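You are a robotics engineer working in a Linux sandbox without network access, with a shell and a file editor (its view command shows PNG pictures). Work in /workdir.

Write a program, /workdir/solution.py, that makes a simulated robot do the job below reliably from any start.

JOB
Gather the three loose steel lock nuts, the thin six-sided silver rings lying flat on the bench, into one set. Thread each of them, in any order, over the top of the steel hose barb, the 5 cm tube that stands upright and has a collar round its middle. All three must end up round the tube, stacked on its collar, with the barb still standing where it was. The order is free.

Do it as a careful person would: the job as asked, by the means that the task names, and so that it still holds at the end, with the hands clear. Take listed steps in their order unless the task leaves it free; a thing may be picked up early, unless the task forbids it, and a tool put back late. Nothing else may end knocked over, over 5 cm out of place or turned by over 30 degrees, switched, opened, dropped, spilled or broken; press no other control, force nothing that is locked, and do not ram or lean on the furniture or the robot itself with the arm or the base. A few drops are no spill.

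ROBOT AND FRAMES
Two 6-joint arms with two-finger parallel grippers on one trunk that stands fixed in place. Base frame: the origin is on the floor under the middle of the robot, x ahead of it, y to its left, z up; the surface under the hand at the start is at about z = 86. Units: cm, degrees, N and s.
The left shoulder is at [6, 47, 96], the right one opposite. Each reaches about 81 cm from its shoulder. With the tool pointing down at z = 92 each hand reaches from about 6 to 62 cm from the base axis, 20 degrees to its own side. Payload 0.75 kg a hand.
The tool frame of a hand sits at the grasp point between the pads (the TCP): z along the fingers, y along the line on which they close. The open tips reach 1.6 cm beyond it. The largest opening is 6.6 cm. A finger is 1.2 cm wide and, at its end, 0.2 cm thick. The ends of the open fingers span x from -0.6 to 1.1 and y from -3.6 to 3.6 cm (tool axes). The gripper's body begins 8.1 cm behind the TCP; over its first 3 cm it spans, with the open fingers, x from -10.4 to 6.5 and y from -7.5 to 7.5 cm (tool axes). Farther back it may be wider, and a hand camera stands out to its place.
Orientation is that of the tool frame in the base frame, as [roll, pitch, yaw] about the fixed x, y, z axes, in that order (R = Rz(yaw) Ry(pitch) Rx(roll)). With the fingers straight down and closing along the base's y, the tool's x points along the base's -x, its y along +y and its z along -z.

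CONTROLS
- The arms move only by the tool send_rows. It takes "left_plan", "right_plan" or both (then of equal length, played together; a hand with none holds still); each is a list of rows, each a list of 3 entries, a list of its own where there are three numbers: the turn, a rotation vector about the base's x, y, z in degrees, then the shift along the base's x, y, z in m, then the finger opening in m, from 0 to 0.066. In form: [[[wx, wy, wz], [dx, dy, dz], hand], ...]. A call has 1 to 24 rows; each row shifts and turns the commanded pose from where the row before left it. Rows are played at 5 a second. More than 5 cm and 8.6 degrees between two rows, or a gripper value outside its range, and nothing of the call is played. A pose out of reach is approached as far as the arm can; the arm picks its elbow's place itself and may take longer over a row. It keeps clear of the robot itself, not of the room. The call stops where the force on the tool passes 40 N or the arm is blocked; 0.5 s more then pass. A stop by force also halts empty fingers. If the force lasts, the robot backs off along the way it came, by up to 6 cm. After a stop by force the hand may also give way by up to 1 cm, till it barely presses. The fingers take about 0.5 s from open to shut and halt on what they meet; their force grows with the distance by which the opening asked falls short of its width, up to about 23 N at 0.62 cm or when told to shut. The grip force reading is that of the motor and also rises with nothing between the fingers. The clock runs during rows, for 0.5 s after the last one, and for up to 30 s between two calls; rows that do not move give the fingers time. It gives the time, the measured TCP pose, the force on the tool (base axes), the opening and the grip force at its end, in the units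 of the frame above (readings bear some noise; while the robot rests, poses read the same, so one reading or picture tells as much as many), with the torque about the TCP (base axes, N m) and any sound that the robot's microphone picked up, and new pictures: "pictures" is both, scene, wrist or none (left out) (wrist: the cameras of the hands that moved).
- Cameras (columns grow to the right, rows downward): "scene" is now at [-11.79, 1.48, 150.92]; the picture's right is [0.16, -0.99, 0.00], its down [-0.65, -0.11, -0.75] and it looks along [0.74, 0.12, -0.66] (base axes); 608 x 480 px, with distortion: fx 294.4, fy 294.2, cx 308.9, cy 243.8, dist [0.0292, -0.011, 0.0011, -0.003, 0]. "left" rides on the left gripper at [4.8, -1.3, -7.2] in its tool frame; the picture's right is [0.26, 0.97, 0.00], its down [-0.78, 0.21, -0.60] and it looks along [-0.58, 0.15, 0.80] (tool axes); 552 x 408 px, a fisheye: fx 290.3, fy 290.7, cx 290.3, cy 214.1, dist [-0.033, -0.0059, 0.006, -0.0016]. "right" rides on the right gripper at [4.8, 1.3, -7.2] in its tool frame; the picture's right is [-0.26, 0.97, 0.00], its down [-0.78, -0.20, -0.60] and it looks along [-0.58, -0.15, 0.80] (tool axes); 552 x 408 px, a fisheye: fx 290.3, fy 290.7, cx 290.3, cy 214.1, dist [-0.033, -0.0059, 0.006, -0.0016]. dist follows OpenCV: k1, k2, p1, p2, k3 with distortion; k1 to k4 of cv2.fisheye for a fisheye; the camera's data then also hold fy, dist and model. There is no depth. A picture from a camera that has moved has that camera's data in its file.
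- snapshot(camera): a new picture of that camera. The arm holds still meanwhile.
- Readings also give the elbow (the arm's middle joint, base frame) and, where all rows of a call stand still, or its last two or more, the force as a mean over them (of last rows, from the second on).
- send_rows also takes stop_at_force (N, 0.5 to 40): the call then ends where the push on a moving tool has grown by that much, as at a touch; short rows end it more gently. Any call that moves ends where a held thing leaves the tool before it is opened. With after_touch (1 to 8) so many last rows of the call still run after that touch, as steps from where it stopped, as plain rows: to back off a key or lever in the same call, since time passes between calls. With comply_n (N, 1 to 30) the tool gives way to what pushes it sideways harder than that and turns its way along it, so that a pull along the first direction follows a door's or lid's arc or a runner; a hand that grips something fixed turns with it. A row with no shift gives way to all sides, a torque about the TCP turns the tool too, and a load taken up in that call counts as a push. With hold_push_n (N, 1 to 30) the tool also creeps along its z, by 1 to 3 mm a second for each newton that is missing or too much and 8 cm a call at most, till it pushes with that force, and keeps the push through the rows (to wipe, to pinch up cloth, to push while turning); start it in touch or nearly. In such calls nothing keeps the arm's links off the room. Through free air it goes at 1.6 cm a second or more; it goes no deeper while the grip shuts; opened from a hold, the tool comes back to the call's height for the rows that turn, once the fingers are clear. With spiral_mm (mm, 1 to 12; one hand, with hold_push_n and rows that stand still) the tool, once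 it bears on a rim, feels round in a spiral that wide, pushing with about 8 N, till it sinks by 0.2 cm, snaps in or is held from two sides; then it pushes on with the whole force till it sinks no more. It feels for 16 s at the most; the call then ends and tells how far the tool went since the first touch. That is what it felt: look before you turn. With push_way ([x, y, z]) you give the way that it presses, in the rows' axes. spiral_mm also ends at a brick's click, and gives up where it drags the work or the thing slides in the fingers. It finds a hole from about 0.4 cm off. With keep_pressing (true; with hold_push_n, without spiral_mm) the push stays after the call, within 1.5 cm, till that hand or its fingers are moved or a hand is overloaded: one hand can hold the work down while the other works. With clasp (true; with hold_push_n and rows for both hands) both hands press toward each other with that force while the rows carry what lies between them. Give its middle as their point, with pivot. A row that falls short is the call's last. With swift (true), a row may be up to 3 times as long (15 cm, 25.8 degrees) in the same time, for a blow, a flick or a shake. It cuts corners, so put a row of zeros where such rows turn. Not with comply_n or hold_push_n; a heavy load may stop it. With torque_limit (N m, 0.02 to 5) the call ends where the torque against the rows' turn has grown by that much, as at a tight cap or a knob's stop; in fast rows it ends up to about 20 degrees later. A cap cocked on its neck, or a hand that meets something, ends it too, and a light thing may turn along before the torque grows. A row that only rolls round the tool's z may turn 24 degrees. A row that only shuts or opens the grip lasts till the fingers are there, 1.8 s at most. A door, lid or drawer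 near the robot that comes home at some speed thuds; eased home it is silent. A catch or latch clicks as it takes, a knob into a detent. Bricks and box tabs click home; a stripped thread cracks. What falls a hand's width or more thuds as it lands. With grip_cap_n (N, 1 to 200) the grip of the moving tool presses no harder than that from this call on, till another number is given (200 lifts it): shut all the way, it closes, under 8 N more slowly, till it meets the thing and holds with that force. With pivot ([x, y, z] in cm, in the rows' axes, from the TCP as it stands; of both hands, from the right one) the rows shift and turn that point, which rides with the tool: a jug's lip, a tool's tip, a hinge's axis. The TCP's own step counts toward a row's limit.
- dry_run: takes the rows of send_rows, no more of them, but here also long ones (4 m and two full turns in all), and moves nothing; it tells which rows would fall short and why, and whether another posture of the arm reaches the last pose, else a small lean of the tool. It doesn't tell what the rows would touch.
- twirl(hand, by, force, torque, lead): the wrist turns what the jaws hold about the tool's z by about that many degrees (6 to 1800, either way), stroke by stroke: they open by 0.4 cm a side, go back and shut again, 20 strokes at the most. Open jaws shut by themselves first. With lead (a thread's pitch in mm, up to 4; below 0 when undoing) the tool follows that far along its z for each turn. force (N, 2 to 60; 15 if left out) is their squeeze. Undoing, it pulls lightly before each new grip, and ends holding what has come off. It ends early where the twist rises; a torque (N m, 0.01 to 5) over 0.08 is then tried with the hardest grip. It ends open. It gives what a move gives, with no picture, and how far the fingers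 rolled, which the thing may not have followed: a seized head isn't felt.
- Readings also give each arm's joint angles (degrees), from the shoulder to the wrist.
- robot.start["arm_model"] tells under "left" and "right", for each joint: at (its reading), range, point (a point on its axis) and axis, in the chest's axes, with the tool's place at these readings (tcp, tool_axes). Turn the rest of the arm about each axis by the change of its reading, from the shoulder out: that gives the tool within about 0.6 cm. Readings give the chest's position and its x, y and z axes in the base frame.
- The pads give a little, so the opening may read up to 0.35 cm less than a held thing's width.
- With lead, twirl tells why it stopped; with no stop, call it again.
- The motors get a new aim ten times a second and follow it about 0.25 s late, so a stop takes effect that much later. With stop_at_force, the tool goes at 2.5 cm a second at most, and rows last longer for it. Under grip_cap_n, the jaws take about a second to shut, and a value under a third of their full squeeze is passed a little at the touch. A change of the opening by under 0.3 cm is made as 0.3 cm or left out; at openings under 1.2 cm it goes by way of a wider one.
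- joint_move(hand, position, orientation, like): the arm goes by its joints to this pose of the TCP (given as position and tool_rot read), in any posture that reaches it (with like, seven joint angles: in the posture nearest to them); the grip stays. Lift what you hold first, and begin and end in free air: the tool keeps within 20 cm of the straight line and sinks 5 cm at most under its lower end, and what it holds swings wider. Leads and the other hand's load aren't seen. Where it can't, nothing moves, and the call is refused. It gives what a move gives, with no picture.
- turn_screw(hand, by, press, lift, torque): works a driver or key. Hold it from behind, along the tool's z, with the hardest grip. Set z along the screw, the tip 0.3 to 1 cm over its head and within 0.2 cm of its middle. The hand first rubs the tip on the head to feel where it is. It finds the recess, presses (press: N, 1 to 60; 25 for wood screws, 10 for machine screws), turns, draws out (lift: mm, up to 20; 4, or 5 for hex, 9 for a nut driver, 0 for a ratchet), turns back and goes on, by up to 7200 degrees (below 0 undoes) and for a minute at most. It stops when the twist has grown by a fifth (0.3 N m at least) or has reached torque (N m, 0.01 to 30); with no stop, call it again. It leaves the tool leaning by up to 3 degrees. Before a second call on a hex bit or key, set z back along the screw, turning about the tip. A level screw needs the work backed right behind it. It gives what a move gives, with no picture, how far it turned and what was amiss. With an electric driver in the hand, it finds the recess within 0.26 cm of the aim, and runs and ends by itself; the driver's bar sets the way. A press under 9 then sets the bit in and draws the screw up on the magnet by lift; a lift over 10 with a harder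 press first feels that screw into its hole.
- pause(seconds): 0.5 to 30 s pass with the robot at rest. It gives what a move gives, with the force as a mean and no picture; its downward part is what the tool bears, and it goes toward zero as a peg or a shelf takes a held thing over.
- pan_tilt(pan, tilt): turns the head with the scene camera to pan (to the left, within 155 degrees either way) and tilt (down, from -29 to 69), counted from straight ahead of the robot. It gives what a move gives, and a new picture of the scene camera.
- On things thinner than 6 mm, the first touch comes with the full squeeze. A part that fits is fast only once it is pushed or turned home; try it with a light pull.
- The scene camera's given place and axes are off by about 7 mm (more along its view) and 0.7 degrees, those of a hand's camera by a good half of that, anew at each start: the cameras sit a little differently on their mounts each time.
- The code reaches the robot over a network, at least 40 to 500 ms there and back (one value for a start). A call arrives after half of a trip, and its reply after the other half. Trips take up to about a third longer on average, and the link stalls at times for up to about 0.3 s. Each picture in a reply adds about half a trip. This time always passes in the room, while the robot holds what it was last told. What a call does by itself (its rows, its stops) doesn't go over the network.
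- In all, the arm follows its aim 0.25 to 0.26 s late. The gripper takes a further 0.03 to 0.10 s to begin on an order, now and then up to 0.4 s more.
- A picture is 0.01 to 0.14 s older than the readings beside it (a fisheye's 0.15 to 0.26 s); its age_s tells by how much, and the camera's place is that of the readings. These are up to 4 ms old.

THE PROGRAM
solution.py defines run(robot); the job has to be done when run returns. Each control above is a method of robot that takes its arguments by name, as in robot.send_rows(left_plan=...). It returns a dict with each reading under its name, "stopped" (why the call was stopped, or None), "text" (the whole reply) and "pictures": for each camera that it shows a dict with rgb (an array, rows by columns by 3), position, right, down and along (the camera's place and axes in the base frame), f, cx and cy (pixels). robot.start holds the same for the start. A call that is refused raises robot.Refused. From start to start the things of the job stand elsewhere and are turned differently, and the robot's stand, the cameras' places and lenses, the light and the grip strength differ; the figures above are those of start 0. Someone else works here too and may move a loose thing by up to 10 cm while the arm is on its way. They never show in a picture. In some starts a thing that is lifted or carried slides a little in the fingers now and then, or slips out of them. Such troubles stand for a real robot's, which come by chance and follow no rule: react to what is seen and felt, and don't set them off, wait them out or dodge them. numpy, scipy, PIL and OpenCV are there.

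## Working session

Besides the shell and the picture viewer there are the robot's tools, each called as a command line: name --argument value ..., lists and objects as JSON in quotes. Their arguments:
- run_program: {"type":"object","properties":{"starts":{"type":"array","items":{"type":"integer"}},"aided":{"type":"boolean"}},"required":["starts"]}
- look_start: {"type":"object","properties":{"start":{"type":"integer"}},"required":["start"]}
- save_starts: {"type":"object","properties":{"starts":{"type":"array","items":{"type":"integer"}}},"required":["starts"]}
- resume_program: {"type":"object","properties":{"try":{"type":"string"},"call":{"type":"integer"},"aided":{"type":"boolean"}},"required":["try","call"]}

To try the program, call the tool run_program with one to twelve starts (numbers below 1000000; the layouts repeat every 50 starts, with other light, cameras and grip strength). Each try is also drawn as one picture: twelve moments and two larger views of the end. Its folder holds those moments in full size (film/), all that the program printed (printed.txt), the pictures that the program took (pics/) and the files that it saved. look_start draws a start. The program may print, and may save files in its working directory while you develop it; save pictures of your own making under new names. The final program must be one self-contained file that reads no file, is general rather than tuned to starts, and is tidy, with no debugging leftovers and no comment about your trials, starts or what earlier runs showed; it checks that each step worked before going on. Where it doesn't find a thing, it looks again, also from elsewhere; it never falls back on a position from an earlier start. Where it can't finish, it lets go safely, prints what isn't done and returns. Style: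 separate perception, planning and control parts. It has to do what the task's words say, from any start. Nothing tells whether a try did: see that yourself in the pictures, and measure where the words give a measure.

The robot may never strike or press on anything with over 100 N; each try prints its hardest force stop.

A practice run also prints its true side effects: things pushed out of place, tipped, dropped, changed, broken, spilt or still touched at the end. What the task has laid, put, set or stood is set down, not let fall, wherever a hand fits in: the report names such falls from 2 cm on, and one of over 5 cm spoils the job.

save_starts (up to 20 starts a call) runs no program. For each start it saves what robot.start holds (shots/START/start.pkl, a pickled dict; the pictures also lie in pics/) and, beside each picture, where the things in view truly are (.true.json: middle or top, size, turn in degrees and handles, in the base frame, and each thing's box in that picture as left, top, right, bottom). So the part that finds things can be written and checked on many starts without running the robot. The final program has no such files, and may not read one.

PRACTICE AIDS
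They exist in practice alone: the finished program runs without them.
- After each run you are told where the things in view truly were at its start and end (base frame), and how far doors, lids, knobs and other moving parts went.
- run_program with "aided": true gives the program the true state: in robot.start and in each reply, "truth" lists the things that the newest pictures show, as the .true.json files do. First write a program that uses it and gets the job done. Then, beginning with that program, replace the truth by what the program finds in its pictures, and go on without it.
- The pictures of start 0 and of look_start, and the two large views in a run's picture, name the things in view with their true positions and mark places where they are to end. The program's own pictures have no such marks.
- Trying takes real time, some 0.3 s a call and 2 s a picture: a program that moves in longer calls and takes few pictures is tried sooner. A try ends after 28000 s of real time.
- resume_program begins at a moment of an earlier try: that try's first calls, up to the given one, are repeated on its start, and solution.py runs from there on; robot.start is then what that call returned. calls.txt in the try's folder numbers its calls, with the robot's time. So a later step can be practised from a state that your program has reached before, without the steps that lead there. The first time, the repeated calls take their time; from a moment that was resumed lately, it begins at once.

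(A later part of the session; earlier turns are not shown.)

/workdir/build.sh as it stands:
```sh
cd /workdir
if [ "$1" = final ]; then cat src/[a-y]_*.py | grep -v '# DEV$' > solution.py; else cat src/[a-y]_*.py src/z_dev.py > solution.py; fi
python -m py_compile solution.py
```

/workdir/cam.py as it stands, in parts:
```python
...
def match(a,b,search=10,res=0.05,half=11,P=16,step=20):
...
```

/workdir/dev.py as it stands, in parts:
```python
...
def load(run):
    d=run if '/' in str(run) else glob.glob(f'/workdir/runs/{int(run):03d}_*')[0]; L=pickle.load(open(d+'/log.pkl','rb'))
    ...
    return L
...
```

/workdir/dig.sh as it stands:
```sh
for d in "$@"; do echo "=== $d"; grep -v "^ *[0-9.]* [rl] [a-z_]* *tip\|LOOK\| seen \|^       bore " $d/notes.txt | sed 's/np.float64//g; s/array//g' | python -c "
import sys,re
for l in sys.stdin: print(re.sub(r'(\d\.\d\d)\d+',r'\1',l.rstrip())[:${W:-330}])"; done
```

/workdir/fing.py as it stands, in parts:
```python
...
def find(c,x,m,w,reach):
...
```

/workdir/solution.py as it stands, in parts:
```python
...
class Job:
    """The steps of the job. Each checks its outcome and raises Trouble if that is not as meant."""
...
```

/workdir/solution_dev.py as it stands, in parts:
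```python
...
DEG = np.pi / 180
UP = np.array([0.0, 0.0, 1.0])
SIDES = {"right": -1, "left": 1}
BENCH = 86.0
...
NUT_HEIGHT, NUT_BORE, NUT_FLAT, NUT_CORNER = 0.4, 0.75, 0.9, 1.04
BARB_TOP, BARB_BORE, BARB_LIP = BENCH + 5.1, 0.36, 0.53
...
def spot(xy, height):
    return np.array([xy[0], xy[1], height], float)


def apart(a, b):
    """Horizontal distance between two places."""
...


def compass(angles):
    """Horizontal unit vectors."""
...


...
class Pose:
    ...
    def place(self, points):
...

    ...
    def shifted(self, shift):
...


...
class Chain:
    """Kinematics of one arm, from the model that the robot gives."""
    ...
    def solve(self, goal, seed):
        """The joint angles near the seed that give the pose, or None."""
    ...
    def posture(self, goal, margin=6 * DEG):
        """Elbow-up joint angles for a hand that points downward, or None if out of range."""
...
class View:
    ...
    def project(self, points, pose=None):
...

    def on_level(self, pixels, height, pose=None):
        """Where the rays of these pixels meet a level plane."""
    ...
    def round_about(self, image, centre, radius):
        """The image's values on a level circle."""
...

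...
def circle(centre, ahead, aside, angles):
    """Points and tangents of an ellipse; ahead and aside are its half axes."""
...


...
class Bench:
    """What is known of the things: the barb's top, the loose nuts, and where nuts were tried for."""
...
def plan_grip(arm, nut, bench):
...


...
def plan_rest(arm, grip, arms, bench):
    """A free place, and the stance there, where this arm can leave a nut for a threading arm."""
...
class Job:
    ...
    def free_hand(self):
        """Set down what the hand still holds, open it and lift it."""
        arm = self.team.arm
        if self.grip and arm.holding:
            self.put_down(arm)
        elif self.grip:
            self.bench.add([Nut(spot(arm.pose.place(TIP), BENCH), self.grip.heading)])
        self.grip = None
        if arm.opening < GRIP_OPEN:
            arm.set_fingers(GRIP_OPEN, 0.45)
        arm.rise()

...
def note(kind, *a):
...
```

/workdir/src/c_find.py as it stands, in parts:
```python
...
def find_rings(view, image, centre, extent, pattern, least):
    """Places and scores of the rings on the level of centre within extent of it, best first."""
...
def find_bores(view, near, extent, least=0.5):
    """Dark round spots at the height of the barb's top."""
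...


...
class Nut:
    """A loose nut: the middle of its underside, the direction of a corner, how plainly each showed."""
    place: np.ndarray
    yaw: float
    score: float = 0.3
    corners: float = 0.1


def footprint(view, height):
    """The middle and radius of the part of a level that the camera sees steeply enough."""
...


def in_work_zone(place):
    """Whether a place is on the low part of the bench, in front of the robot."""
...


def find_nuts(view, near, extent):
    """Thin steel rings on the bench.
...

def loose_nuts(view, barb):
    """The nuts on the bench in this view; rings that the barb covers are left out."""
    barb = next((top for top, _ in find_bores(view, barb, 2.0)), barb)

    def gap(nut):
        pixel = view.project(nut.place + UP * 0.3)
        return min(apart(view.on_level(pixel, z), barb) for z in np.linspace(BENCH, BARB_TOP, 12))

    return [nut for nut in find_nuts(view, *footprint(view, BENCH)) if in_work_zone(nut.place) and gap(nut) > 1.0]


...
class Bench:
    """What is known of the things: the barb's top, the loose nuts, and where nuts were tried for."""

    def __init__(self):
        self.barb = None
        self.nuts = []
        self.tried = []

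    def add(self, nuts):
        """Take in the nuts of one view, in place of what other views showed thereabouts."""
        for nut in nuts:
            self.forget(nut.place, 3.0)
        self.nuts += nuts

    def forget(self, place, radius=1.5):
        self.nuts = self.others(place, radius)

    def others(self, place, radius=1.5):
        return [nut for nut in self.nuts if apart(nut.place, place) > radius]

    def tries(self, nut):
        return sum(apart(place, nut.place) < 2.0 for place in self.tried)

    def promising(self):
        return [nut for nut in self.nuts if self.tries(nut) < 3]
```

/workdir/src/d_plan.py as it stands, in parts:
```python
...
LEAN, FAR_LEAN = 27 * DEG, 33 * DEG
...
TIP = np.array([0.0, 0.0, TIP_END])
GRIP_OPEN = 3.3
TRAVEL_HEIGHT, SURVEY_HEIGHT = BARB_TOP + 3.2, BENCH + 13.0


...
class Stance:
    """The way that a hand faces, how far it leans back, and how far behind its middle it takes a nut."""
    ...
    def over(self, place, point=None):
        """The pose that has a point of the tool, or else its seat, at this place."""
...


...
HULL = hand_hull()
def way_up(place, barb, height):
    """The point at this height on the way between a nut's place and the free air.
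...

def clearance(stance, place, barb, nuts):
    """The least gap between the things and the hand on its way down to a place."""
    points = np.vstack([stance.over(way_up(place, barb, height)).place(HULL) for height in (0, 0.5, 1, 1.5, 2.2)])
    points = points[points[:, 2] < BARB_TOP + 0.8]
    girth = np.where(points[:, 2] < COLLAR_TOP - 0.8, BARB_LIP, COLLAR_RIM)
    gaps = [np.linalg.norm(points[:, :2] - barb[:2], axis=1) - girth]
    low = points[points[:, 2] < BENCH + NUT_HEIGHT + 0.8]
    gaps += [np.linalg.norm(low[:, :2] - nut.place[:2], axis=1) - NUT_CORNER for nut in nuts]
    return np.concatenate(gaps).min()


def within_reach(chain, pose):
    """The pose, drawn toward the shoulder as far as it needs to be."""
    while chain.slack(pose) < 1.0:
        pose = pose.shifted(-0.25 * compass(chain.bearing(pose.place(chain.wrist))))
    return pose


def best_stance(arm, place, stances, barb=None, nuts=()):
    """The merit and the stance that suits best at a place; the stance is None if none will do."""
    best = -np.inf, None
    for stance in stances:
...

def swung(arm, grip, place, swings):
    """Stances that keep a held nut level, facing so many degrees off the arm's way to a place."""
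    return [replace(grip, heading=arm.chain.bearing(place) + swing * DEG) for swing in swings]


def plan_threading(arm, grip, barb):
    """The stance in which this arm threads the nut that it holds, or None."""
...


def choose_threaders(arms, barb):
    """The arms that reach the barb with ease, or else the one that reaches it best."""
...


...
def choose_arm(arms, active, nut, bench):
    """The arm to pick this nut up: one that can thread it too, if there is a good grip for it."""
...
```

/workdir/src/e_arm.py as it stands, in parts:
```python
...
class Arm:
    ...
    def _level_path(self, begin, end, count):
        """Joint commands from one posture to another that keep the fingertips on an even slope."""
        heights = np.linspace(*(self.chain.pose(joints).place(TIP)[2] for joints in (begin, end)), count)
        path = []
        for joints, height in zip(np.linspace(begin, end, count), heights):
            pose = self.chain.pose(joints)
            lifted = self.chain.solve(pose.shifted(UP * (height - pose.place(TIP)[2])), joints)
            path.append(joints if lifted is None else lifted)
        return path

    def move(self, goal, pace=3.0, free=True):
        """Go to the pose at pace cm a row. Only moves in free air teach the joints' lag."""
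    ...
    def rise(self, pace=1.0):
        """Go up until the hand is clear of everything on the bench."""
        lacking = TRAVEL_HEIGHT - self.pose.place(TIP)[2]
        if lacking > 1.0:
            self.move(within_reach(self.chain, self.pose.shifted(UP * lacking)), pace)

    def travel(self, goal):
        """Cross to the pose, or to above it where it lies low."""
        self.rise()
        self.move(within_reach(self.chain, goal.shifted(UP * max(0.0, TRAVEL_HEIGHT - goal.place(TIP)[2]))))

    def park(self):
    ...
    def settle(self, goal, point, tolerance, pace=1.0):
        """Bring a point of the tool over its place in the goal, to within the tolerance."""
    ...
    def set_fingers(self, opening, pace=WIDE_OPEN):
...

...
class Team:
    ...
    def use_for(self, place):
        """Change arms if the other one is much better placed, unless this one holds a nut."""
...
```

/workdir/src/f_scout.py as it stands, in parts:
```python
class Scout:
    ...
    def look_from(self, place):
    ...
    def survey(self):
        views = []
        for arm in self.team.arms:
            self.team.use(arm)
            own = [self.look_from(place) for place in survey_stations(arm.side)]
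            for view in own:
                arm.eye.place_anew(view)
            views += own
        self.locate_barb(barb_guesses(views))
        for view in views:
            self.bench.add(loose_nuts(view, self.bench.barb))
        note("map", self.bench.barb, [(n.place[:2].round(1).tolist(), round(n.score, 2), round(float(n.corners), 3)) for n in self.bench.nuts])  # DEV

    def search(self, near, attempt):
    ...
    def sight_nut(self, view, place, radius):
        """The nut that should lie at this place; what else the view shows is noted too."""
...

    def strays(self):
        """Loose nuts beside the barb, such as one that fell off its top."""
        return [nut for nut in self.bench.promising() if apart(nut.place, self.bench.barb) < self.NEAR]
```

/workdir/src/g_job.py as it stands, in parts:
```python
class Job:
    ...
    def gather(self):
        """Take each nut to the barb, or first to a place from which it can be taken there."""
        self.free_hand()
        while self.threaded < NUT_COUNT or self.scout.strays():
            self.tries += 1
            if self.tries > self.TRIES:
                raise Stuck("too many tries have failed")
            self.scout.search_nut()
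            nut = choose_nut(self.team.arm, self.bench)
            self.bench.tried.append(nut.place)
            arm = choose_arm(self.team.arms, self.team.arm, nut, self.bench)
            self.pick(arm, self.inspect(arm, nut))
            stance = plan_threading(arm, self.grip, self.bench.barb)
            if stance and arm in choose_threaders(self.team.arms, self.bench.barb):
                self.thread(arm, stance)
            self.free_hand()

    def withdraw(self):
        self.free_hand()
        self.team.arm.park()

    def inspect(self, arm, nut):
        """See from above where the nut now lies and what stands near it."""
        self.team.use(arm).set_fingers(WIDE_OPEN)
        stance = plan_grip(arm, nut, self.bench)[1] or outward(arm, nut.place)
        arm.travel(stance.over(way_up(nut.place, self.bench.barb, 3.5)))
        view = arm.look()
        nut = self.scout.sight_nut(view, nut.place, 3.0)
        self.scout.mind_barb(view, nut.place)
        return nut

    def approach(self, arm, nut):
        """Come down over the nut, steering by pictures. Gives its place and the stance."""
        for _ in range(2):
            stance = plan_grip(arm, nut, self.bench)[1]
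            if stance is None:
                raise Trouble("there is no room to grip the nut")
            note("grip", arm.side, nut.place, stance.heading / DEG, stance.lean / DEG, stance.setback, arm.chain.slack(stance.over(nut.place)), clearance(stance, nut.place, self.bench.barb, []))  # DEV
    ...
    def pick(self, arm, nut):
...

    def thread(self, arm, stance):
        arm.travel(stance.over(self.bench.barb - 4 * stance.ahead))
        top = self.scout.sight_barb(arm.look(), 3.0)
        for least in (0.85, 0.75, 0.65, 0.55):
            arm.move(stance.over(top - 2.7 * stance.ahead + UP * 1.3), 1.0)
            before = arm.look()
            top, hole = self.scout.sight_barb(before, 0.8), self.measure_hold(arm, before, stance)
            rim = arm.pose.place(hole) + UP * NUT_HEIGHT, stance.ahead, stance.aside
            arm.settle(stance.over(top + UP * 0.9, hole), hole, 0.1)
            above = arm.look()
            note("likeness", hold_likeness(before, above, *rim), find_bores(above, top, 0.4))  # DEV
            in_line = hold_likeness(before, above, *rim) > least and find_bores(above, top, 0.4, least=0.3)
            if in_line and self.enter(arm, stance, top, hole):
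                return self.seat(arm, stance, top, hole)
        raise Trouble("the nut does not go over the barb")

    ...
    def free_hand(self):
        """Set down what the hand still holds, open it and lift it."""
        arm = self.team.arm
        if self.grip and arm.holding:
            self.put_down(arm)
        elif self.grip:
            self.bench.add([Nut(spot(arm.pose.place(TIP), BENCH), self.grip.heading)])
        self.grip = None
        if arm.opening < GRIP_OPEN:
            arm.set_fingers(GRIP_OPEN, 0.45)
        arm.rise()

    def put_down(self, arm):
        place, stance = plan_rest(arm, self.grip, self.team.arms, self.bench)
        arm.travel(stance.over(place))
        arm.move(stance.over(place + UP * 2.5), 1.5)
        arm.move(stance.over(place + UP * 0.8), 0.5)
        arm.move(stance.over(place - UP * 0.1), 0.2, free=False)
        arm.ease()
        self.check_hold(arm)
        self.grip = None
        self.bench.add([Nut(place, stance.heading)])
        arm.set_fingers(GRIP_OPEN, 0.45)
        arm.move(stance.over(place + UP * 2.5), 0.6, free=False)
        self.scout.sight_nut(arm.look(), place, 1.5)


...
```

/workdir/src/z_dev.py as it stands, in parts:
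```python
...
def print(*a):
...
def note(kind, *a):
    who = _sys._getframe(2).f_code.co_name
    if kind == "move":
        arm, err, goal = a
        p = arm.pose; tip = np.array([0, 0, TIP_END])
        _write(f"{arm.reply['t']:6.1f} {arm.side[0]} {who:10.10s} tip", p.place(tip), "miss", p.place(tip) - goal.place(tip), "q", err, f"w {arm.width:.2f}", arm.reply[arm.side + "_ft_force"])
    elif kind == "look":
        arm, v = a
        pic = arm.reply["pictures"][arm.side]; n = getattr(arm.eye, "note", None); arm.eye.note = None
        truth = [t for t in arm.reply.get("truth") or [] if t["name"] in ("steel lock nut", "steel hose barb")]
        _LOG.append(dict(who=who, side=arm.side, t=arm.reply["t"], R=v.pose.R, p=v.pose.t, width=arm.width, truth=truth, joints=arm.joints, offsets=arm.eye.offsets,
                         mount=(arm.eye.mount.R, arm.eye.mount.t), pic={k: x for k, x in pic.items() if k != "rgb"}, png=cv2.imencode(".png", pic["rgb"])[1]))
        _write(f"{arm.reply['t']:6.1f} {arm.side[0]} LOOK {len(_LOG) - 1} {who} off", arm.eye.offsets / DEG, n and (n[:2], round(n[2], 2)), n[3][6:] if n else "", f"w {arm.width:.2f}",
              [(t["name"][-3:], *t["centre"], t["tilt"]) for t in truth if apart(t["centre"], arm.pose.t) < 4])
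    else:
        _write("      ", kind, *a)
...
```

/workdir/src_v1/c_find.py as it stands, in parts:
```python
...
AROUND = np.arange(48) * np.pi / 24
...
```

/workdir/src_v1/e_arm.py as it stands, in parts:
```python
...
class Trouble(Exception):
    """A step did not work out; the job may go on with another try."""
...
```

View /workdir/v/a.png

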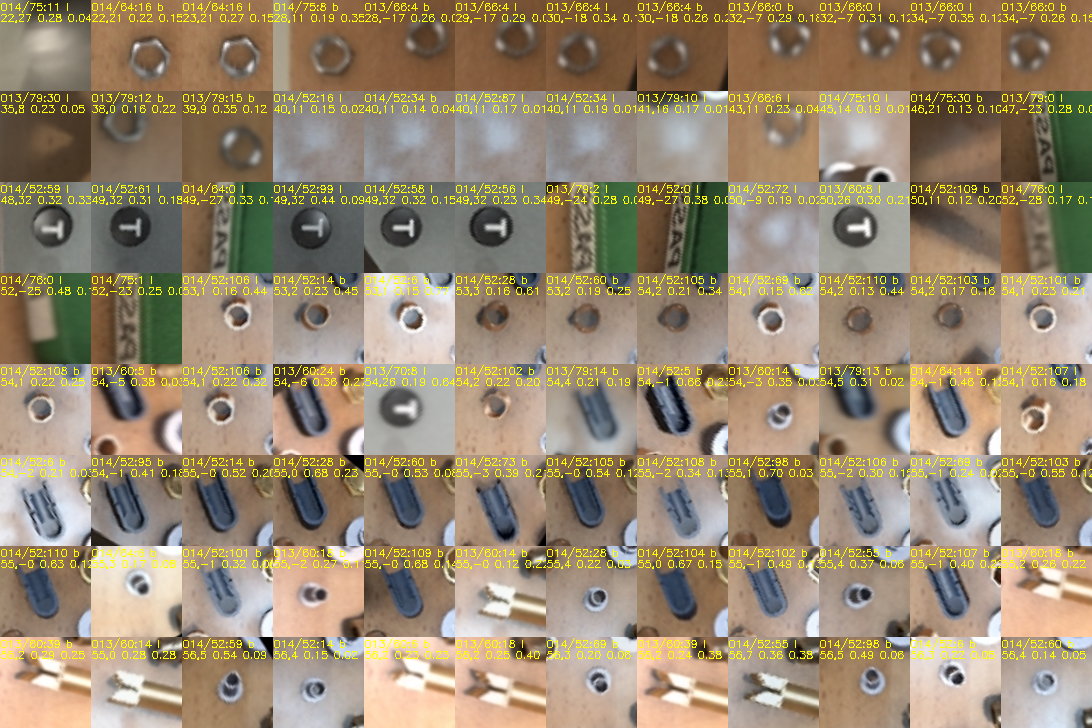

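```bash
cd /workdir && cp -r src src_v2 && python - <<'E'
import re
def sub(path, old, new):
    s=open(path).read()
    assert s.count(old)==1,(path,old,s.count(old))
    open(path,'w').write(s.replace(old,new))

# ---- perception
sub('src/c_find.py','''    """A loose nut: the middle of its underside, the direction of a corner, how plainly each showed."""
    place: np.ndarray
    yaw: float
    score: float = 0.3
    corners: float = 0.1
''','''    """A loose nut: its place on the bench, the direction of a corner, and how plainly each showed."""
    place: np.ndarray
    yaw: float
    score: float = 0.3
    corners: float = 0.1
    on_edge: bool = False
''')
sub('src/c_find.py','''def loose_nuts(view, barb):
    """The nuts on the bench in this view; rings that the barb covers are left out."""
    barb = next((top for top, _ in find_bores(view, barb, 2.0)), barb)

    def gap(nut):
        pixel = view.project(nut.place + UP * 0.3)
        return min(apart(view.on_level(pixel, z), barb) for z in np.linspace(BENCH, BARB_TOP, 12))

    return [nut for nut in find_nuts(view, *footprint(view, BENCH)) if in_work_zone(nut.place) and gap(nut) > 1.0]
''','''def find_nuts_on_edge(view, near, extent):
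    """Short steel bars amid open bench, as the top flat of a standing nut shows."""
    pattern, nuts = ([0.1], [1.2], slice(0, 6)), []
    for top, score in find_rings(view, view.blueness, spot(near, BENCH + 2 * NUT_FLAT), extent, pattern, 0.12):
        if np.isnan(view.round_about(view.grain, top, 1.7)).mean() < 0.15:
            wave = np.mean(view.round_about(view.blueness, top, 0.45) * np.exp(2j * AROUND))
            nuts.append(Nut(spot(top, BENCH), np.angle(wave) / 2, score, abs(wave) / score, on_edge=True))
    return nuts


def loose_nuts(view, barb, find=find_nuts):
    """The nuts on the bench in this view; what the barb covers is left out."""
    barb = next((top for top, _ in find_bores(view, barb, 2.0)), barb)

    def gap(nut):
        pixel = view.project(nut.place + UP * (2 * NUT_FLAT if nut.on_edge else 0.3))
        return min(apart(view.on_level(pixel, z), barb) for z in np.linspace(BENCH, BARB_TOP, 12))

    return [nut for nut in find(view, *footprint(view, BENCH)) if in_work_zone(nut.place) and gap(nut) > 1.0]
''')
sub('src/c_find.py','''    """What is known of the things: the barb's top, the loose nuts, and where nuts were tried for."""

    def __init__(self):
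        self.barb = None
        self.nuts = []
        self.tried = []
''','''    """What is known of the things on the bench."""

    def __init__(self):
        self.barb = None      # the middle of its top
        self.nuts = []        # the loose ones
        self.tried = []       # where nuts were tried for
        self.falls = []       # where nuts slipped out of the fingers
        self.specks = []      # where other steel things showed before anything was touched
''')
sub('src/c_find.py','''        return [nut for nut in self.nuts if self.tries(nut) < 3]
''','''        return [nut for nut in self.nuts if self.tries(nut) < 3]

    def came_by_fall(self, nut):
        """Whether this has turned up anew near where a nut fell."""
        return (any(apart(nut.place, fall) < 16 for fall in self.falls)
                and all(apart(nut.place, speck) > 2.0 for speck in self.specks))
''')

# ---- planning
sub('src/d_plan.py','TRAVEL_HEIGHT, SURVEY_HEIGHT = BARB_TOP + 3.2, BENCH + 13.0\n',
    'CARRY_HEIGHT, TRAVEL_HEIGHT, SURVEY_HEIGHT = BENCH + 3.2, BARB_TOP + 3.2, BENCH + 13.0\n')
sub('src/d_plan.py','''def clearance(stance, place, barb, nuts):
    """The least gap between the things and the hand on its way down to a place."""
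    points = np.vstack([stance.over(way_up(place, barb, height)).place(HULL) for height in (0, 0.5, 1, 1.5, 2.2)])
    points = points[points[:, 2] < BARB_TOP + 0.8]
''','''def least_gap(poses, barb, nuts=()):
    """The least gap between the things and the hand in these poses."""
    points = np.vstack([pose.place(HULL) for pose in poses])
    points = points[points[:, 2] < BARB_TOP + 0.8]
''')
sub('src/d_plan.py','''    return np.concatenate(gaps).min()

''','''    return np.concatenate(gaps).min()


def clearance(stance, place, barb, nuts):
    """The least gap between the things and the hand on its way down to a place."""
    return least_gap([stance.over(way_up(place, barb, height)) for height in (0, 0.5, 1, 1.5, 2.2)], barb, nuts)


def at_height(pose, height):
    """The pose, shifted up or down till the fingertips are at this height."""
    return pose.shifted(UP * (height - pose.place(TIP)[2]))

''')
sub('src/d_plan.py','''def swung(arm, grip, place, swings):''','''def plan_nudge(arm, nut, bench):
    """The stance in which shut fingers push a standing nut over where there is most room, or None."""
    def merit(stance):
        return min(best_stance(arm, nut.place + step * stance.ahead, [stance], bench.barb,
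                               bench.others(nut.place))[0] for step in (-NUDGE_RUN, 0.0, 1.5))

    stance = max((Stance(nut.yaw + side * 90 * DEG, lean) for side in (-1, 1) for lean in (LEAN, 0.0)), key=merit)
    return stance if np.isfinite(merit(stance)) else None


def plan_carry(arm, stance, place, barb):
    """Poses that take a held nut low over the bench to above a place; none if there is no such way.

    The way goes round the barb, and no farther out on the bench than its ends.
    """
    first, last = (within_reach(arm.chain, at_height(pose, CARRY_HEIGHT)) for pose in (arm.pose, stance.over(place)))
    outmost = max(first.place(TIP)[0], last.place(TIP)[0]) + 2.0

    def free(begin, end):
        postures = [arm.chain.posture(pose, 0.0) for pose in (begin, end)]
        if any(joints is None for joints in postures):
            return False
        poses = [at_height(arm.chain.pose(joints), CARRY_HEIGHT - 1) for joints in np.linspace(*postures, 30)]
        return max(pose.place(TIP)[0] for pose in poses) < outmost and least_gap(poses, barb) > 2.3

    turns = [at_height(stance.over(barb + 9 * way), CARRY_HEIGHT) for way in compass(np.arange(12) * np.pi / 6)]
    turns.sort(key=lambda pose: apart(first.t, pose.t) + apart(pose.t, last.t))
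    ways = [[first, last]] + [[first, pose, last] for pose in turns]
    return next((way for way in ways if all(map(free, way, way[1:]))), [])


def swung(arm, grip, place, swings):''')
sub('src/d_plan.py','GRIP_OPEN = 3.3\n','GRIP_OPEN, NUDGE_RUN = 3.3, 2.2\n')

# ---- control
sub('src/e_arm.py','''            pose = self.chain.pose(joints)
            lifted = self.chain.solve(pose.shifted(UP * (height - pose.place(TIP)[2])), joints)
''','''            lifted = self.chain.solve(at_height(self.chain.pose(joints), height), joints)
''')
sub('src/e_arm.py','''        lacking = TRAVEL_HEIGHT - self.pose.place(TIP)[2]
        if lacking > 1.0:
            self.move(within_reach(self.chain, self.pose.shifted(UP * lacking)), pace)
''','''        if self.pose.place(TIP)[2] < TRAVEL_HEIGHT - 1.0:
            self.move(within_reach(self.chain, at_height(self.pose, TRAVEL_HEIGHT)), pace)
''')
sub('src/e_arm.py','''        self.move(within_reach(self.chain, goal.shifted(UP * max(0.0, TRAVEL_HEIGHT - goal.place(TIP)[2]))))
''','''        self.move(within_reach(self.chain, at_height(goal, max(TRAVEL_HEIGHT, goal.place(TIP)[2]))))
''')
sub('src/f_scout.py','''            self.bench.add(loose_nuts(view, self.bench.barb))
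        note("map"''','''            self.bench.add(loose_nuts(view, self.bench.barb))
            self.bench.specks += [speck.place for speck in find_nuts_on_edge(view, *footprint(view, BENCH))]
        note("map"''')
sub('src/f_scout.py','''                self.bench.add(loose_nuts(view, self.bench.barb))
                if self.bench.promising():''','''                self.bench.add(loose_nuts(view, self.bench.barb) or self.nuts_on_edge(view))
                if self.bench.promising():''')
sub('src/f_scout.py','''    def strays(self):''','''    def nuts_on_edge(self, view):
        return list(filter(self.bench.came_by_fall, loose_nuts(view, self.bench.barb, find_nuts_on_edge)))

    def sight_on_edge(self, place):
        """The nut that should stand on its edge at this place, as it shows from straight above."""
        view = self.look_from(place)
        flat = loose_nuts(view, self.bench.barb)
        self.bench.forget(place)
        self.bench.add(flat)
        for nut in self.nuts_on_edge(view):
            note("on edge", nut)  # DEV
            if apart(nut.place, place) < 2.0 and nut.corners > 0.05 and not any(
                    apart(nut.place, other.place) < 1.4 for other in flat):
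                return nut
        raise Trouble("no nut stands where one seemed to")

    def strays(self):''')
sub('src/g_job.py','''            self.bench.tried.append(nut.place)
            arm = choose_arm(self.team.arms, self.team.arm, nut, self.bench)
            self.pick(arm, self.inspect(arm, nut))
            stance = plan_threading(arm, self.grip, self.bench.barb)
            if stance and arm in choose_threaders(self.team.arms, self.bench.barb):
                self.thread(arm, stance)
            self.free_hand()
''','''            self.bench.tried.append(nut.place)
            if nut.on_edge:
                self.lay_flat(self.team.use_for(nut.place), nut)
            else:
                self.fetch(choose_arm(self.team.arms, self.team.arm, nut, self.bench), nut)
            self.free_hand()

    def fetch(self, arm, nut):
        self.pick(arm, self.inspect(arm, nut))
        stance = plan_threading(arm, self.grip, self.bench.barb)
        if stance and arm in choose_threaders(self.team.arms, self.bench.barb):
            self.thread(arm, stance)

    def lay_flat(self, arm, nut):
        """Nudge over a nut that has fallen and come to stand on its edge."""
        nut = self.scout.sight_on_edge(nut.place)
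        stance = plan_nudge(arm, nut, self.bench)
        if stance is None:
            raise Trouble("there is no room to lay the nut flat")
        behind = nut.place - NUDGE_RUN * stance.ahead
        arm.set_fingers(0.0)
        arm.travel(stance.over(way_up(behind, self.bench.barb, 3.0)))
        for height in (3.0, 0.8):
            arm.settle(stance.over(way_up(behind, self.bench.barb, height)), stance.seat, 0.2)
        arm.move(stance.over(nut.place + UP * 0.8), 0.25, free=False)
        arm.move(stance.over(way_up(nut.place, self.bench.barb, 3.0)), 0.6, free=False)
        self.scout.sight_nut(self.scout.look_from(nut.place + stance.ahead), nut.place + stance.ahead, 3.0)
''')
sub('src/g_job.py','''    def thread(self, arm, stance):
        arm.travel(stance.over(self.bench.barb - 4 * stance.ahead))
''','''    def carry(self, arm, stance, place):
        """Take the held nut to above a place: low where the way is free, so that it cannot fall far."""
        way = plan_carry(arm, stance, place, self.bench.barb)
        note("carry", [pose.place(TIP) for pose in way])  # DEV
        for pose, pace in zip(way, (1.0, 2.0, 2.0)):
            arm.move(pose, pace)
        if not way:
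            arm.travel(stance.over(place))

    def thread(self, arm, stance):
        self.carry(arm, stance, self.bench.barb - 4.5 * stance.ahead)
        arm.rise()
''')
sub('src/g_job.py','''            self.bench.add([Nut(spot(arm.pose.place(TIP), BENCH), self.grip.heading)])
''','''            self.bench.falls.append(spot(arm.pose.place(TIP), BENCH))
            self.bench.add([Nut(self.bench.falls[-1], self.grip.heading)])
''')
sub('src/g_job.py','''        arm.travel(stance.over(place))
        arm.move(stance.over(place + UP * 2.5), 1.5)
''','''        self.carry(arm, stance, place)
        arm.move(stance.over(place + UP * 2.2), 1.5)
''')
E
sh build.sh; cat t9.py; grep -h " rise " runs/01[34]*/notes.txt | awk '{print}' | sed 's/.*miss \[//; s/\].*//' | awk '{print $3}' | sort -n | awk '{a[NR]=$1} END{print NR, a[1],a[2],a[3],a[int(NR/2)],a[NR-1],a[NR]}'
```

```text
from dev import *
from types import SimpleNamespace as NS
start=pickle.load(open('shots/0/start.pkl','rb'))
arms=[NS(chain=Chain(start,s),joints=np.zeros(6),side=s) for s in SIDES]
print(np.degrees(arms[0].chain.limits))
rng=np.random.default_rng(0)
for lo,hi in((1.5,1.8),(1.8,2.2),(2.2,3),(3,5)):
    res=[];t0=time.time()
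    for _ in range(120):
        b=Bench(); b.barb=spot((rng.uniform(22,48),rng.uniform(-14,14)),BARB_TOP); a=rng.uniform(0,2*np.pi)
        n=Nut(spot(b.barb+rng.uniform(lo,hi)*compass(a),BENCH),rng.uniform(0,1.05))
        m,s=max((plan_grip(arm,n,b) for arm in arms),key=lambda e:e[0])
        res.append((abs(wrap(a))/DEG,clearance(s,n.place,b.barb,[]) if s else -1,s.setback if s else 0,s.lean/DEG if s else 0))
    r=np.array(res); print(lo,hi,'ok',np.mean(r[:,1]>0).round(2),'near side ok',np.mean(r[r[:,0]>70,1]>0).round(2),'gap',np.percentile(r[r[:,1]>0,1],[5,25,50]),'setback',np.mean(r[:,2]>0).round(2),'fail dirs',np.sort(r[r[:,1]<0,0]).round(),round(time.time()-t0))
95 -1.7 -1.55 -1.49 -0.13 0.75 1.04
```

```bash
cd /workdir && python - <<'E'
def sub(path, old, new):
    s=open(path).read()
    assert s.count(old)==1,(path,old,s.count(old))
    open(path,'w').write(s.replace(old,new))
sub('src/g_job.py','''        self.carry(arm, stance, self.bench.barb - 4.5 * stance.ahead)
        arm.rise()
''','''        station = self.bench.barb - 4.5 * stance.ahead
        self.carry(arm, stance, station)
        arm.travel(stance.over(station))
''')
sub('src/z_dev.py','''f"w {arm.width:.2f}", arm.reply[arm.side + "_ft_force"])''','''f"w {arm.width:.2f}", "lag", (arm.command - arm.joints)[1:3] / DEG, "r", round(apart(p.t, arm.chain.shoulder), 1))''')
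E
sh build.sh; cat > t25.py <<'E'
from dev import *
from types import SimpleNamespace as NS
start=pickle.load(open('shots/0/start.pkl','rb'))
class A:
    def __init__(s,side): s.chain=Chain(start,side); s.joints=np.zeros(6); s.side=side
arms=[A(s) for s in SIDES]
res=[]; 
for d in sorted(glob.glob('shots/*'),key=lambda d:int(d.split('/')[1])):
    k=int(d.split('/')[1])
    if k>=30: continue
    T={}
    for f in glob.glob(d+'/pics/*.true.json'):
        j=json.load(open(f)); j=j['things'] if isinstance(j,dict) and 'things' in j else j
        for t in j:
            if t['name'] in('steel lock nut','steel hose barb'): T[(t['name'],tuple(t['centre']))]=t
    b=Bench(); bb=[t for t in T.values() if 'barb' in t['name']]
    if not bb: continue
    b.barb=spot(bb[0]['centre'],BARB_TOP); b.nuts=[Nut(spot(t['centre'],BENCH),t['yaw']*DEG) for t in T.values() if 'nut' in t['name']]
    out=[]
    for n in b.nuts:
        arm=choose_arm(arms,None,n,b); g=plan_grip(arm,n,b)[1]
        if g is None: out.append('nogrip'); continue
        arm.pose=g.over(way_up(n.place,b.barb,1.8)); arm.joints=arm.chain.posture(arm.pose,0)
        st=plan_threading(arm,g,b.barb)
        if st and arm in choose_threaders(arms,b.barb): place=b.barb-4.5*st.ahead
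        else: place,st=plan_rest(arm,g,arms,b)
        t0=time.time(); way=plan_carry(arm,st,place,b.barb)
        out.append((len(way),round(apart(n.place,b.barb)),round(time.time()-t0,2))); res.append(len(way))
        arm.joints=np.zeros(6)
    print(k,b.barb[:2],out)
print(np.bincount(res))
E
python t25.py
```

```text
0 [45.6 -9.4] [(2, 31, 0.02), (0, 3, 0.19), (3, 13, 0.1)]
1 [39.5 -1.6] [(2, 18, 0.02), (2, 15, 0.02), (2, 24, 0.01)]
2 [29.2 10.1] [(0, 21, 0.34), (2, 36, 0.02), (3, 9, 0.06)]
3 [23.7 -1.5] [(2, 14, 0.02), (2, 13, 0.01), (3, 24, 0.06)]
4 [42.4  5.7] [(3, 5, 0.06), (2, 26, 0.02), (2, 9, 0.01)]
5 [ 39.6 -11. ] [(3, 13, 0.12), (2, 13, 0.02), (3, 18, 0.13)]
6 [34.3  6.4] [(2, 9, 0.02), (2, 14, 0.02), (2, 12, 0.02)]
7 [51.8 -4.8] [(2, 26, 0.02), (2, 25, 0.02), (2, 24, 0.02)]
8 [31.7 -8. ] [(2, 21, 0.02), (2, 12, 0.02), (2, 22, 0.02)]
9 [22.5 -6.1] [(2, 40, 0.02), (0, 19, 0.33), (2, 11, 0.02)]
10 [ 32.1 -13.1] [(3, 16, 0.23), (3, 16, 0.06), (3, 24, 0.05)]
11 [27.5 -9.7] [(2, 15, 0.02), (2, 11, 0.02), (2, 19, 0.02)]
12 [33.3 13. ] [(3, 12, 0.08), (2, 29, 0.02), (3, 11, 0.11)]
13 [42.8  0.9] [(2, 19, 0.02), (2, 16, 0.02), (2, 23, 0.02)]
14 [21.8  3.1] [(3, 22, 0.08), (3, 28, 0.12), (2, 20, 0.02)]
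15 [24.9 -7.2] [(2, 22, 0.02), (2, 11, 0.02), (2, 23, 0.02)]
16 [48.9 -4.1] [(2, 17, 0.02), (2, 24, 0.02), (2, 16, 0.01)]
17 [40.8  6.9] [(2, 14, 0.02), (3, 10, 0.11), (2, 17, 0.02)]
18 [39.8 -6.6] [(2, 28, 0.02), (2, 6, 0.02), (2, 13, 0.02)]
19 [36.7 -5.2] [(2, 31, 0.02), (2, 14, 0.02), (2, 27, 0.02)]
20 [44.3 -6.8] [(2, 28, 0.02), (2, 13, 0.02), (2, 25, 0.02)]
21 [45.1  7.1] [(2, 8, 0.02), (2, 15, 0.02), (2, 17, 0.02)]
22 [ 32.8 -13.7] [(2, 32, 0.02), (0, 4, 0.14), (3, 17, 0.06)]
23 [33.2  3.1] [(3, 8, 0.06), (2, 16, 0.02), (2, 8, 0.02)]
24 [41.7 -0.1] [(2, 17, 0.02), (2, 12, 0.02), (2, 24, 0.02)]
25 [43.6 17.4] [(3, 7, 0.14), (3, 19, 0.08), (3, 18, 0.08)]
26 [ 39.6 -11.5] [(2, 24, 0.02), (2, 12, 0.02), (2, 30, 0.02)]
27 [27.2  9.7] [(3, 4, 0.05), (2, 32, 0.02), (2, 8, 0.02)]
28 [22.7  6. ] [(2, 26, 0.02), (3, 30, 0.08), (2, 16, 0.02)]
29 [41.6 12.7] [(3, 5, 0.05), (3, 14, 0.08), (2, 6, 0.02)]
[ 4  0 63 23]
```

```bash
cd /workdir && awk '$2>184 && $2<197' runs/014_start52/calls.txt; grep -n "enter \[\|Trying" runs/014_start52/notes.txt | cut -c1-120 | head; cat >> solution.py <<'E'
_came = Bench.came_by_fall
def _test_came(self, nut):
    self.falls = self.falls or [np.array([28.3, 12.8, 86])]
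    self.specks = [s for s in self.specks if apart(s, (34, 12)) > 3]
    return _came(self, nut)
Bench.came_by_fall = _test_came
_gather = Job.gather
def _test_gather(self):
    self.threaded = max(self.threaded, 1)
    return _gather(self)
Job.gather = _test_gather
E
```

```text
100 186.2 s send_rows
101 187.0 s send_rows
102 189.0 s send_rows
103 191.7 s send_rows
104 193.1 s send_rows
105 194.4 s send_rows
106 196.0 s send_rows
107 196.7 s send_rows
77:       enter [-0.1  -0.04 -0.76] [(array([ 0.16, -0.05,  0.76]), 0.6128430366516113)]
114:Trying again: the left arm was stopped: stopped in row 5 (left hand): the held thing left the tool; the commanded po
119:Trying again: no nut lies where one was expected.
158:       enter [ 0.12  0.05 -0.75] [(array([ 0.01, -0.05,  0.75]), 0.8183726072311401)]
291:Trying again: no nut lies where one was expected.
310:Trying again: no nut lies where one was expected.
328:Trying again: no nut lies where one was expected.
426:Trying again: no nut lies where one was expected.
```

resume_program --try "014_start52" --call 102 --aided true

```text
start 52: the program ran to its end; ended at 826 s after 314 calls; force stops 0; side effects: none; picture: runs/018_start52/film.png
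truly, at the start (base frame, cm): steel lock nut middle [49.6, 5.9, 86.2], turned -7.0 degrees; steel hose barb middle [29.2, 10.1, 88.6], turned 18.0 degrees; steel lock nut middle [32.1, -25.8, 86.2], turned -123.0 degrees; steel lock nut middle [21.3, 6.3, 86.2], turned -18.0 degrees; green tray for passed parts middle [52.5, -27.5, 87.1], turned -90.0 degrees; brass nozzle middle [54.8, -24.1, 87.1], turned 164.0 degrees; blue plastic cradle middle [54.4, -1.6, 86.4], turned -113.0 degrees; bronze bush middle [53.3, 1.0, 86.5], turned -90.0 degrees; brass nozzle middle [54.8, -27.4, 87.1], turned -42.0 degrees; threaded brass nipple middle [57.1, -2.7, 86.9], turned 178.0 degrees; brass nozzle middle [54.7, -29.9, 87.1], turned 90.0 degrees; white plastic roller middle [57.4, 0.3, 86.5], turned -68.0 degrees; white flanged bearing middle [55.9, 2.9, 86.4], turned -90.0 degrees; brass nozzle middle [60.6, -3.4, 86.7], turned -171.0 degrees; threaded nickel sleeve middle [60.3, 0.2, 86.7], turned -174.0 degrees; parts scale tare button middle [48.9, 31.0, 87.9], slid to -0.0 (shut 0.0, open 0.2)
truly, at the end (base frame, cm): steel lock nut middle [29.2, 10.1, 89.4], turned 35.0 degrees; steel hose barb middle [29.2, 10.1, 88.6], turned 18.0 degrees; steel lock nut middle [29.1, 10.1, 89.0], turned -97.0 degrees; steel lock nut middle [29.3, 10.1, 88.6], turned -14.0 degrees; parts scale tare button middle [48.9, 31.0, 87.9], slid to -0.0 (shut 0.0, open 0.2); green tray for passed parts middle [52.5, -27.5, 87.1], turned -90.0 degrees; brass nozzle middle [54.7, -29.9, 87.1], turned 90.0 degrees; sponge middle [40.0, 63.0, 87.6]; bronze bush middle [52.1, 52.5, 86.9], turned -136.0 degrees; brass nozzle middle [54.8, -27.4, 87.1], turned -42.0 degrees; parts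 scale middle [57.5, 36.5, 86.9], turned -90.0 degrees; brass nozzle middle [54.8, -24.1, 87.1], turned 164.0 degrees; ink pad middle [50.0, -59.0, 86.7], turned -90.0 degrees; threaded brass nipple middle [52.7, 57.0, 87.3], turned 46.0 degrees; pen middle [59.2, -42.5, 86.5], turned -86.0 degrees; brass nozzle middle [57.1, 53.1, 87.1], turned -116.0 degrees
truly, parts that move: parts scale tare button slides from 0 (shut) to 2 (open) mm: -0 at the start, -0 to -0 on the way, -0 at the end; lid of the ink pad turns from 0 (shut) to 180 (open) degrees: 180 at the start, 180 to 180 on the way, 180 at the end; zero key of the tester slides from 0 (shut) to 2 (open) mm: -0 at the start, -0 to -0 on the way, -0 at the end; on key of the height gauge slides from 0 (shut) to 2 (open) mm: -0 at the start, -0 to -0 on the way, -0 at the end; degreaser spray trigger turns from 0 (shut) to 20 (open) degrees: -0 at the start, -0 to -0 on the way, -0 at the end; vice jaw slides from 0 (shut) to 80 (open) mm: 0 at the start, 0 to 0 on the way, 0 at the end; ram of the tester slides from 0 (shut) to 76 (open) mm: -0 at the start, -0 to -0 on the way, -0 at the end; power switch of the dryer turns from 9 (shut) to -9 (open) degrees: 9 at the start, 9 to 9 on the way, 9 at the end
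Trying again: there is no room to lay the nut flat.
Trying again: there is no room to lay the nut flat.
Trying again: there is no room to lay the nut flat.
All three nuts are on the barb.
```

```bash
cd /workdir && sh build.sh; W=220 sh dig.sh runs/018*; n=$(grep -n "on edge" runs/018_start52/notes.txt | tail -1 | cut -d: -f1); sed -n "$((n-3)),$((n+14))p" runs/018_start52/notes.txt | cut -c1-240; grep -A4 " carry \[" runs/018_start52/notes.txt | cut -c1-200
```

```text
=== runs/018_start52
       mount 0.97
       mount 0.98
       guess [29.19 10.78 91.1 ]
       map [28.99 10.72 91.1 ] [([32.6, -25.4], 0.11, 0.08)]
       grip right [ 32.51 -25.49  86.  ] 57.31 27.0 0.0 33.94 33.73
       carry [([ 32.43, -25.78,  89.2 ]), ([28.99,  1.7 , 89.2 ]), ([28.47,  6.23, 89.2 ])]
       hold 0.01 0.02 -0.04 -0.00 0.93
       likeness 0.97 [(([29.34, 10.28, 91.1 ]), 0.97)]
       enter [-0.02  0.09 -0.67] [(([0.1 , 0.  , 0.67]), 0.97)]
       guess [29.37 10.36 91.1 ]
       on edge Nut(place=([34.42, 12.1 , 86.  ]), yaw=(-0.28), score=0.44, corners=(0.19), on_edge=True)
Trying again: there is no room to lay the nut flat.
       on edge Nut(place=([34.26, 12.13, 86.  ]), yaw=(-0.20), score=0.44, corners=(0.12), on_edge=True)
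Trying again: there is no room to lay the nut flat.
       on edge Nut(place=([34.28, 12.12, 86.  ]), yaw=(-0.23), score=0.43, corners=(0.14), on_edge=True)
Trying again: there is no room to lay the nut flat.
       on edge Nut(place=([33.81, 12.56, 86.  ]), yaw=(-0.27), score=0.44, corners=(0.13), on_edge=True)
       guess [28.87 10.69 91.1 ]
       grip left [33.61 11.22 86.  ] 225.52 27.0 0.0 14.70 2.29
       carry [([33.49, 11.31, 89.2 ]), ([33.23, 18.47, 89.2 ]), ([28.18, 15.14, 89.2 ])]
       hold 0.00 -0.01 -0.06 0.03 0.93
       likeness 0.97 [(([28.91, 10.62, 91.1 ]), 0.80)]
       enter [ 0.    0.04 -0.76] [(([0.06, 0.07, 0.76]), 0.82)]
       guess [28.96 10.56 91.1 ]
All three nuts are on the barb.
 500.3 l LOOK 56 look_from off [ 0.    0.17  0.17 -2.94  2.26 -0.03] ((32, 27), 0.22) [-0.01 -0.02 -0.04  0.04 -0.06  0.02] w 6.61 []
 504.1 l travel     tip [33.57 14.1  94.23] miss [-0.03  0.08 -0.07] q [ 0.09 -0.1   0.08  0.04 -0.37  0.04] w 6.61 lag [-0.04 -0.58] r 42.3
 504.8 l LOOK 57 look_from off [ 0.    0.21  0.13 -2.93  2.27 -0.03] ((71, 71), 0.19) [-0.04  0.04  0.03 -0.04 -0.    0.03] w 6.61 [('nut', 34.1, 11.8, 86.9, 90)]
       on edge Nut(place=array([33.81, 12.56, 86.  ]), yaw=np.float64(-0.27793642995510626), score=0.4426206648349762, corners=np.float64(0.13379062985709625), on_edge=True)
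 509.4 l travel     tip [34.42 14.66 94.23] miss [-0.   -0.04 -0.07] q [-0.31  0.11 -0.16  0.52  0.5  -0.72] w 0.00 lag [ 0.1  -0.78] r 42.7
 511.5 l settle     tip [34.46 14.67 89.12] miss [ 0.04 -0.02  0.05] q [ 0.08 -0.21  0.41  0.02 -0.54  0.09] w 0.00 lag [-0.14  0.34] r 42.7
 513.1 l settle     tip [34.45 14.63 86.92] miss [ 0.03 -0.07  0.05] q [-0.13 -0.05  0.28  0.33 -0.16 -0.18] w 0.00 lag [-0.13  0.37] r 42.7
 515.9 l lay_flat   tip [33.75 12.58 86.86] miss [-0.07 -0.   -0.  ] q [-0.14  0.07 -0.04  0.26  0.03 -0.37] w 0.00 lag [-0.05 -0.49] r 43.8
 517.7 l lay_flat   tip [33.69 12.78 88.01] miss [-0.13  0.19 -1.05] q [-0.05 -1.29 -0.06  0.38  0.05 -0.4 ] w 0.00 lag [-2.27 -0.5 ] r 43.6
 521.6 l rise       tip [33.81 12.88 93.33] miss [ 0.1   0.13 -0.97] q [ 0.12 -1.16 -0.14  0.19  0.29 -0.15] w 6.61 lag [-2.13 -0.59] r 43.7
 523.6 l travel     tip [33.55 11.61 94.05] miss [ 0.02 -0.02 -0.25] q [ 0.15 -0.44  0.13 -0.39 -0.17  0.52] w 6.61 lag [-2.12  0.28] r 44.2
 524.4 l LOOK 58 look_from off [ 0.    0.2   0.13 -2.94  2.26 -0.04] ((163, 156), 0.2) [ 0.    0.01  0.    0.01 -0.01 -0.01] w 6.61 [('nut', 33.8, 10.7, 86.2, 0)]
       seen [([33.63, 11.38], 0.38, 0.092, -16)]
 527.3 l travel     tip [34.94 -0.01 98.84] miss [-0.06 -0.03 -0.23] q [-0.03 -0.36  0.25 -0.07 -0.36 -0.18] w 6.61 lag [-0.48 -0.21] r 54.6
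 528.1 l LOOK 59 look_from off [ 0.    0.22  0.13 -2.95  2.27 -0.02] ((73, 72), 0.16) [ 0.04 -0.01  0.    0.02  0.04  0.01] w 6.61 []
 530.7 l travel     tip [41.99 -0.   99.09] miss [-0.   -0.03  0.02] q [ 0.02 -0.13  0.27 -0.08 -0.24 -0.04] w 6.61 lag [-0.5  -0.09] r 58.5
 531.5 l LOOK 60 look_from off [ 0.    0.22  0.14 -2.96  2.26 -0.02] ((122, 117), 0.21) [-0.02 -0.   -0.01 -0.02 -0.02  0.01] w 6.61 []
 534.4 l travel     tip [34.96  6.95 98.67] miss [-0.03 -0.07 -0.4 ] q [-0.08 -0.46 -0.03 -0.02  0.08 -0.07] w 6.61 lag [-2.45  0.36] r 48.8
       carry [array([ 32.43, -25.78,  89.2 ]), array([28.99,  1.7 , 89.2 ]), array([28.47,  6.23, 89.2 ])]
 304.8 r carry      tip [ 32.18 -25.75  89.04] miss [-0.25  0.03 -0.16] q [-0.22  0.02 -0.35 -0.23  0.11  0.19] w 1.68 lag [-1.33 -0.88] r 33.0
 309.0 r carry      tip [29.11  1.5  88.81] miss [ 0.12 -0.19 -0.39] q [ 0.25 -0.47  0.22  0.02 -0.57 -0.1 ] w 1.68 lag [-0.42 -0.44] r 53.0
 310.6 r carry      tip [28.44  6.11 89.04] miss [-0.02 -0.12 -0.16] q [ 0.02 -0.01 -0.23  0.07  0.   -0.12] w 1.68 lag [-0.29 -0.81] r 56.9
 312.7 r rise       tip [28.38  6.09 92.98] miss [-0.06 -0.02 -1.32] q [-0.02 -1.33  0.01 -0.09  0.01  0.22] w 1.68 lag [-2.67 -0.66] r 56.9
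--
       carry [array([33.49, 11.31, 89.2 ]), array([33.23, 18.47, 89.2 ]), array([28.18, 15.14, 89.2 ])]
 785.0 l carry      tip [33.41 11.32 88.45] miss [-0.08  0.01 -0.75] q [-0.   -1.06  0.09 -0.13  0.    0.12] w 1.71 lag [-2.5  -0.06] r 44.9
 787.6 l carry      tip [33.17 18.45 89.38] miss [-0.06 -0.02  0.18] q [-0.09  0.43 -0.23 -0.08  0.18  0.02] w 1.71 lag [-1.72  0.43] r 38.8
 789.4 l carry      tip [28.24 15.2  89.23] miss [0.06 0.06 0.03] q [ 0.06  0.08 -0.01  0.23 -0.01 -0.32] w 1.71 lag [-1.77  0.57] r 38.2
 791.5 l rise       tip [28.18 15.14 94.38] miss [-0.06 -0.06  0.08] q [-0.28  0.21 -0.12  0.29  0.31 -0.24] w 1.71 lag [-1.58 -0.32] r 38.2
```

```bash
cd /workdir && cat > t26.py <<'E'
import re,sys,numpy as np,cv2
D=[]
for f in sys.argv[1:]:
  for l in open(f+'/notes.txt'):
    m=re.match(r' *([\d.]+) ([rl]) (\w+) +tip \[([^\]]*)\].* q \[([^\]]*)\].*lag \[([^\]]*)\] r ([\d.]+)',l)
    if m and m[3] not in('pick','put_down'): D.append((m[2]=='l',float(m[7]),*map(float,m[6].split()),float(m[4].split()[2]),*map(float,m[5].split()[1:3])))
D=np.array(D); print(D.shape, 'rms q miss',np.sqrt((D[:,5:7]**2).mean(0)))
im=np.full((500,1200,3),255,np.uint8)
for j in(0,1):
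    for r in range(20,80,10): cv2.line(im,(j*600+(r-15)*9,0),(j*600+(r-15)*9,500),(220,)*3); cv2.putText(im,str(r),(j*600+(r-15)*9,490),0,.4,(0,0,0))
    for g in range(-4,2): cv2.line(im,(j*600,100-g*90),(j*600+600,100-g*90),(220,)*3); cv2.putText(im,str(g),(j*600,100-g*90),0,.4,(0,0,0))
    for d in D: cv2.circle(im,(int(j*600+(d[1]-15)*9),int(100-d[2+j]*90)),2,(255,0,0) if d[0] else (0,0,255),-1)
cv2.imwrite('v/a.png',im)
E
python t26.py runs/018_start52
```

```text
(183, 7) rms q miss [0.39205567 0.31799921]
```

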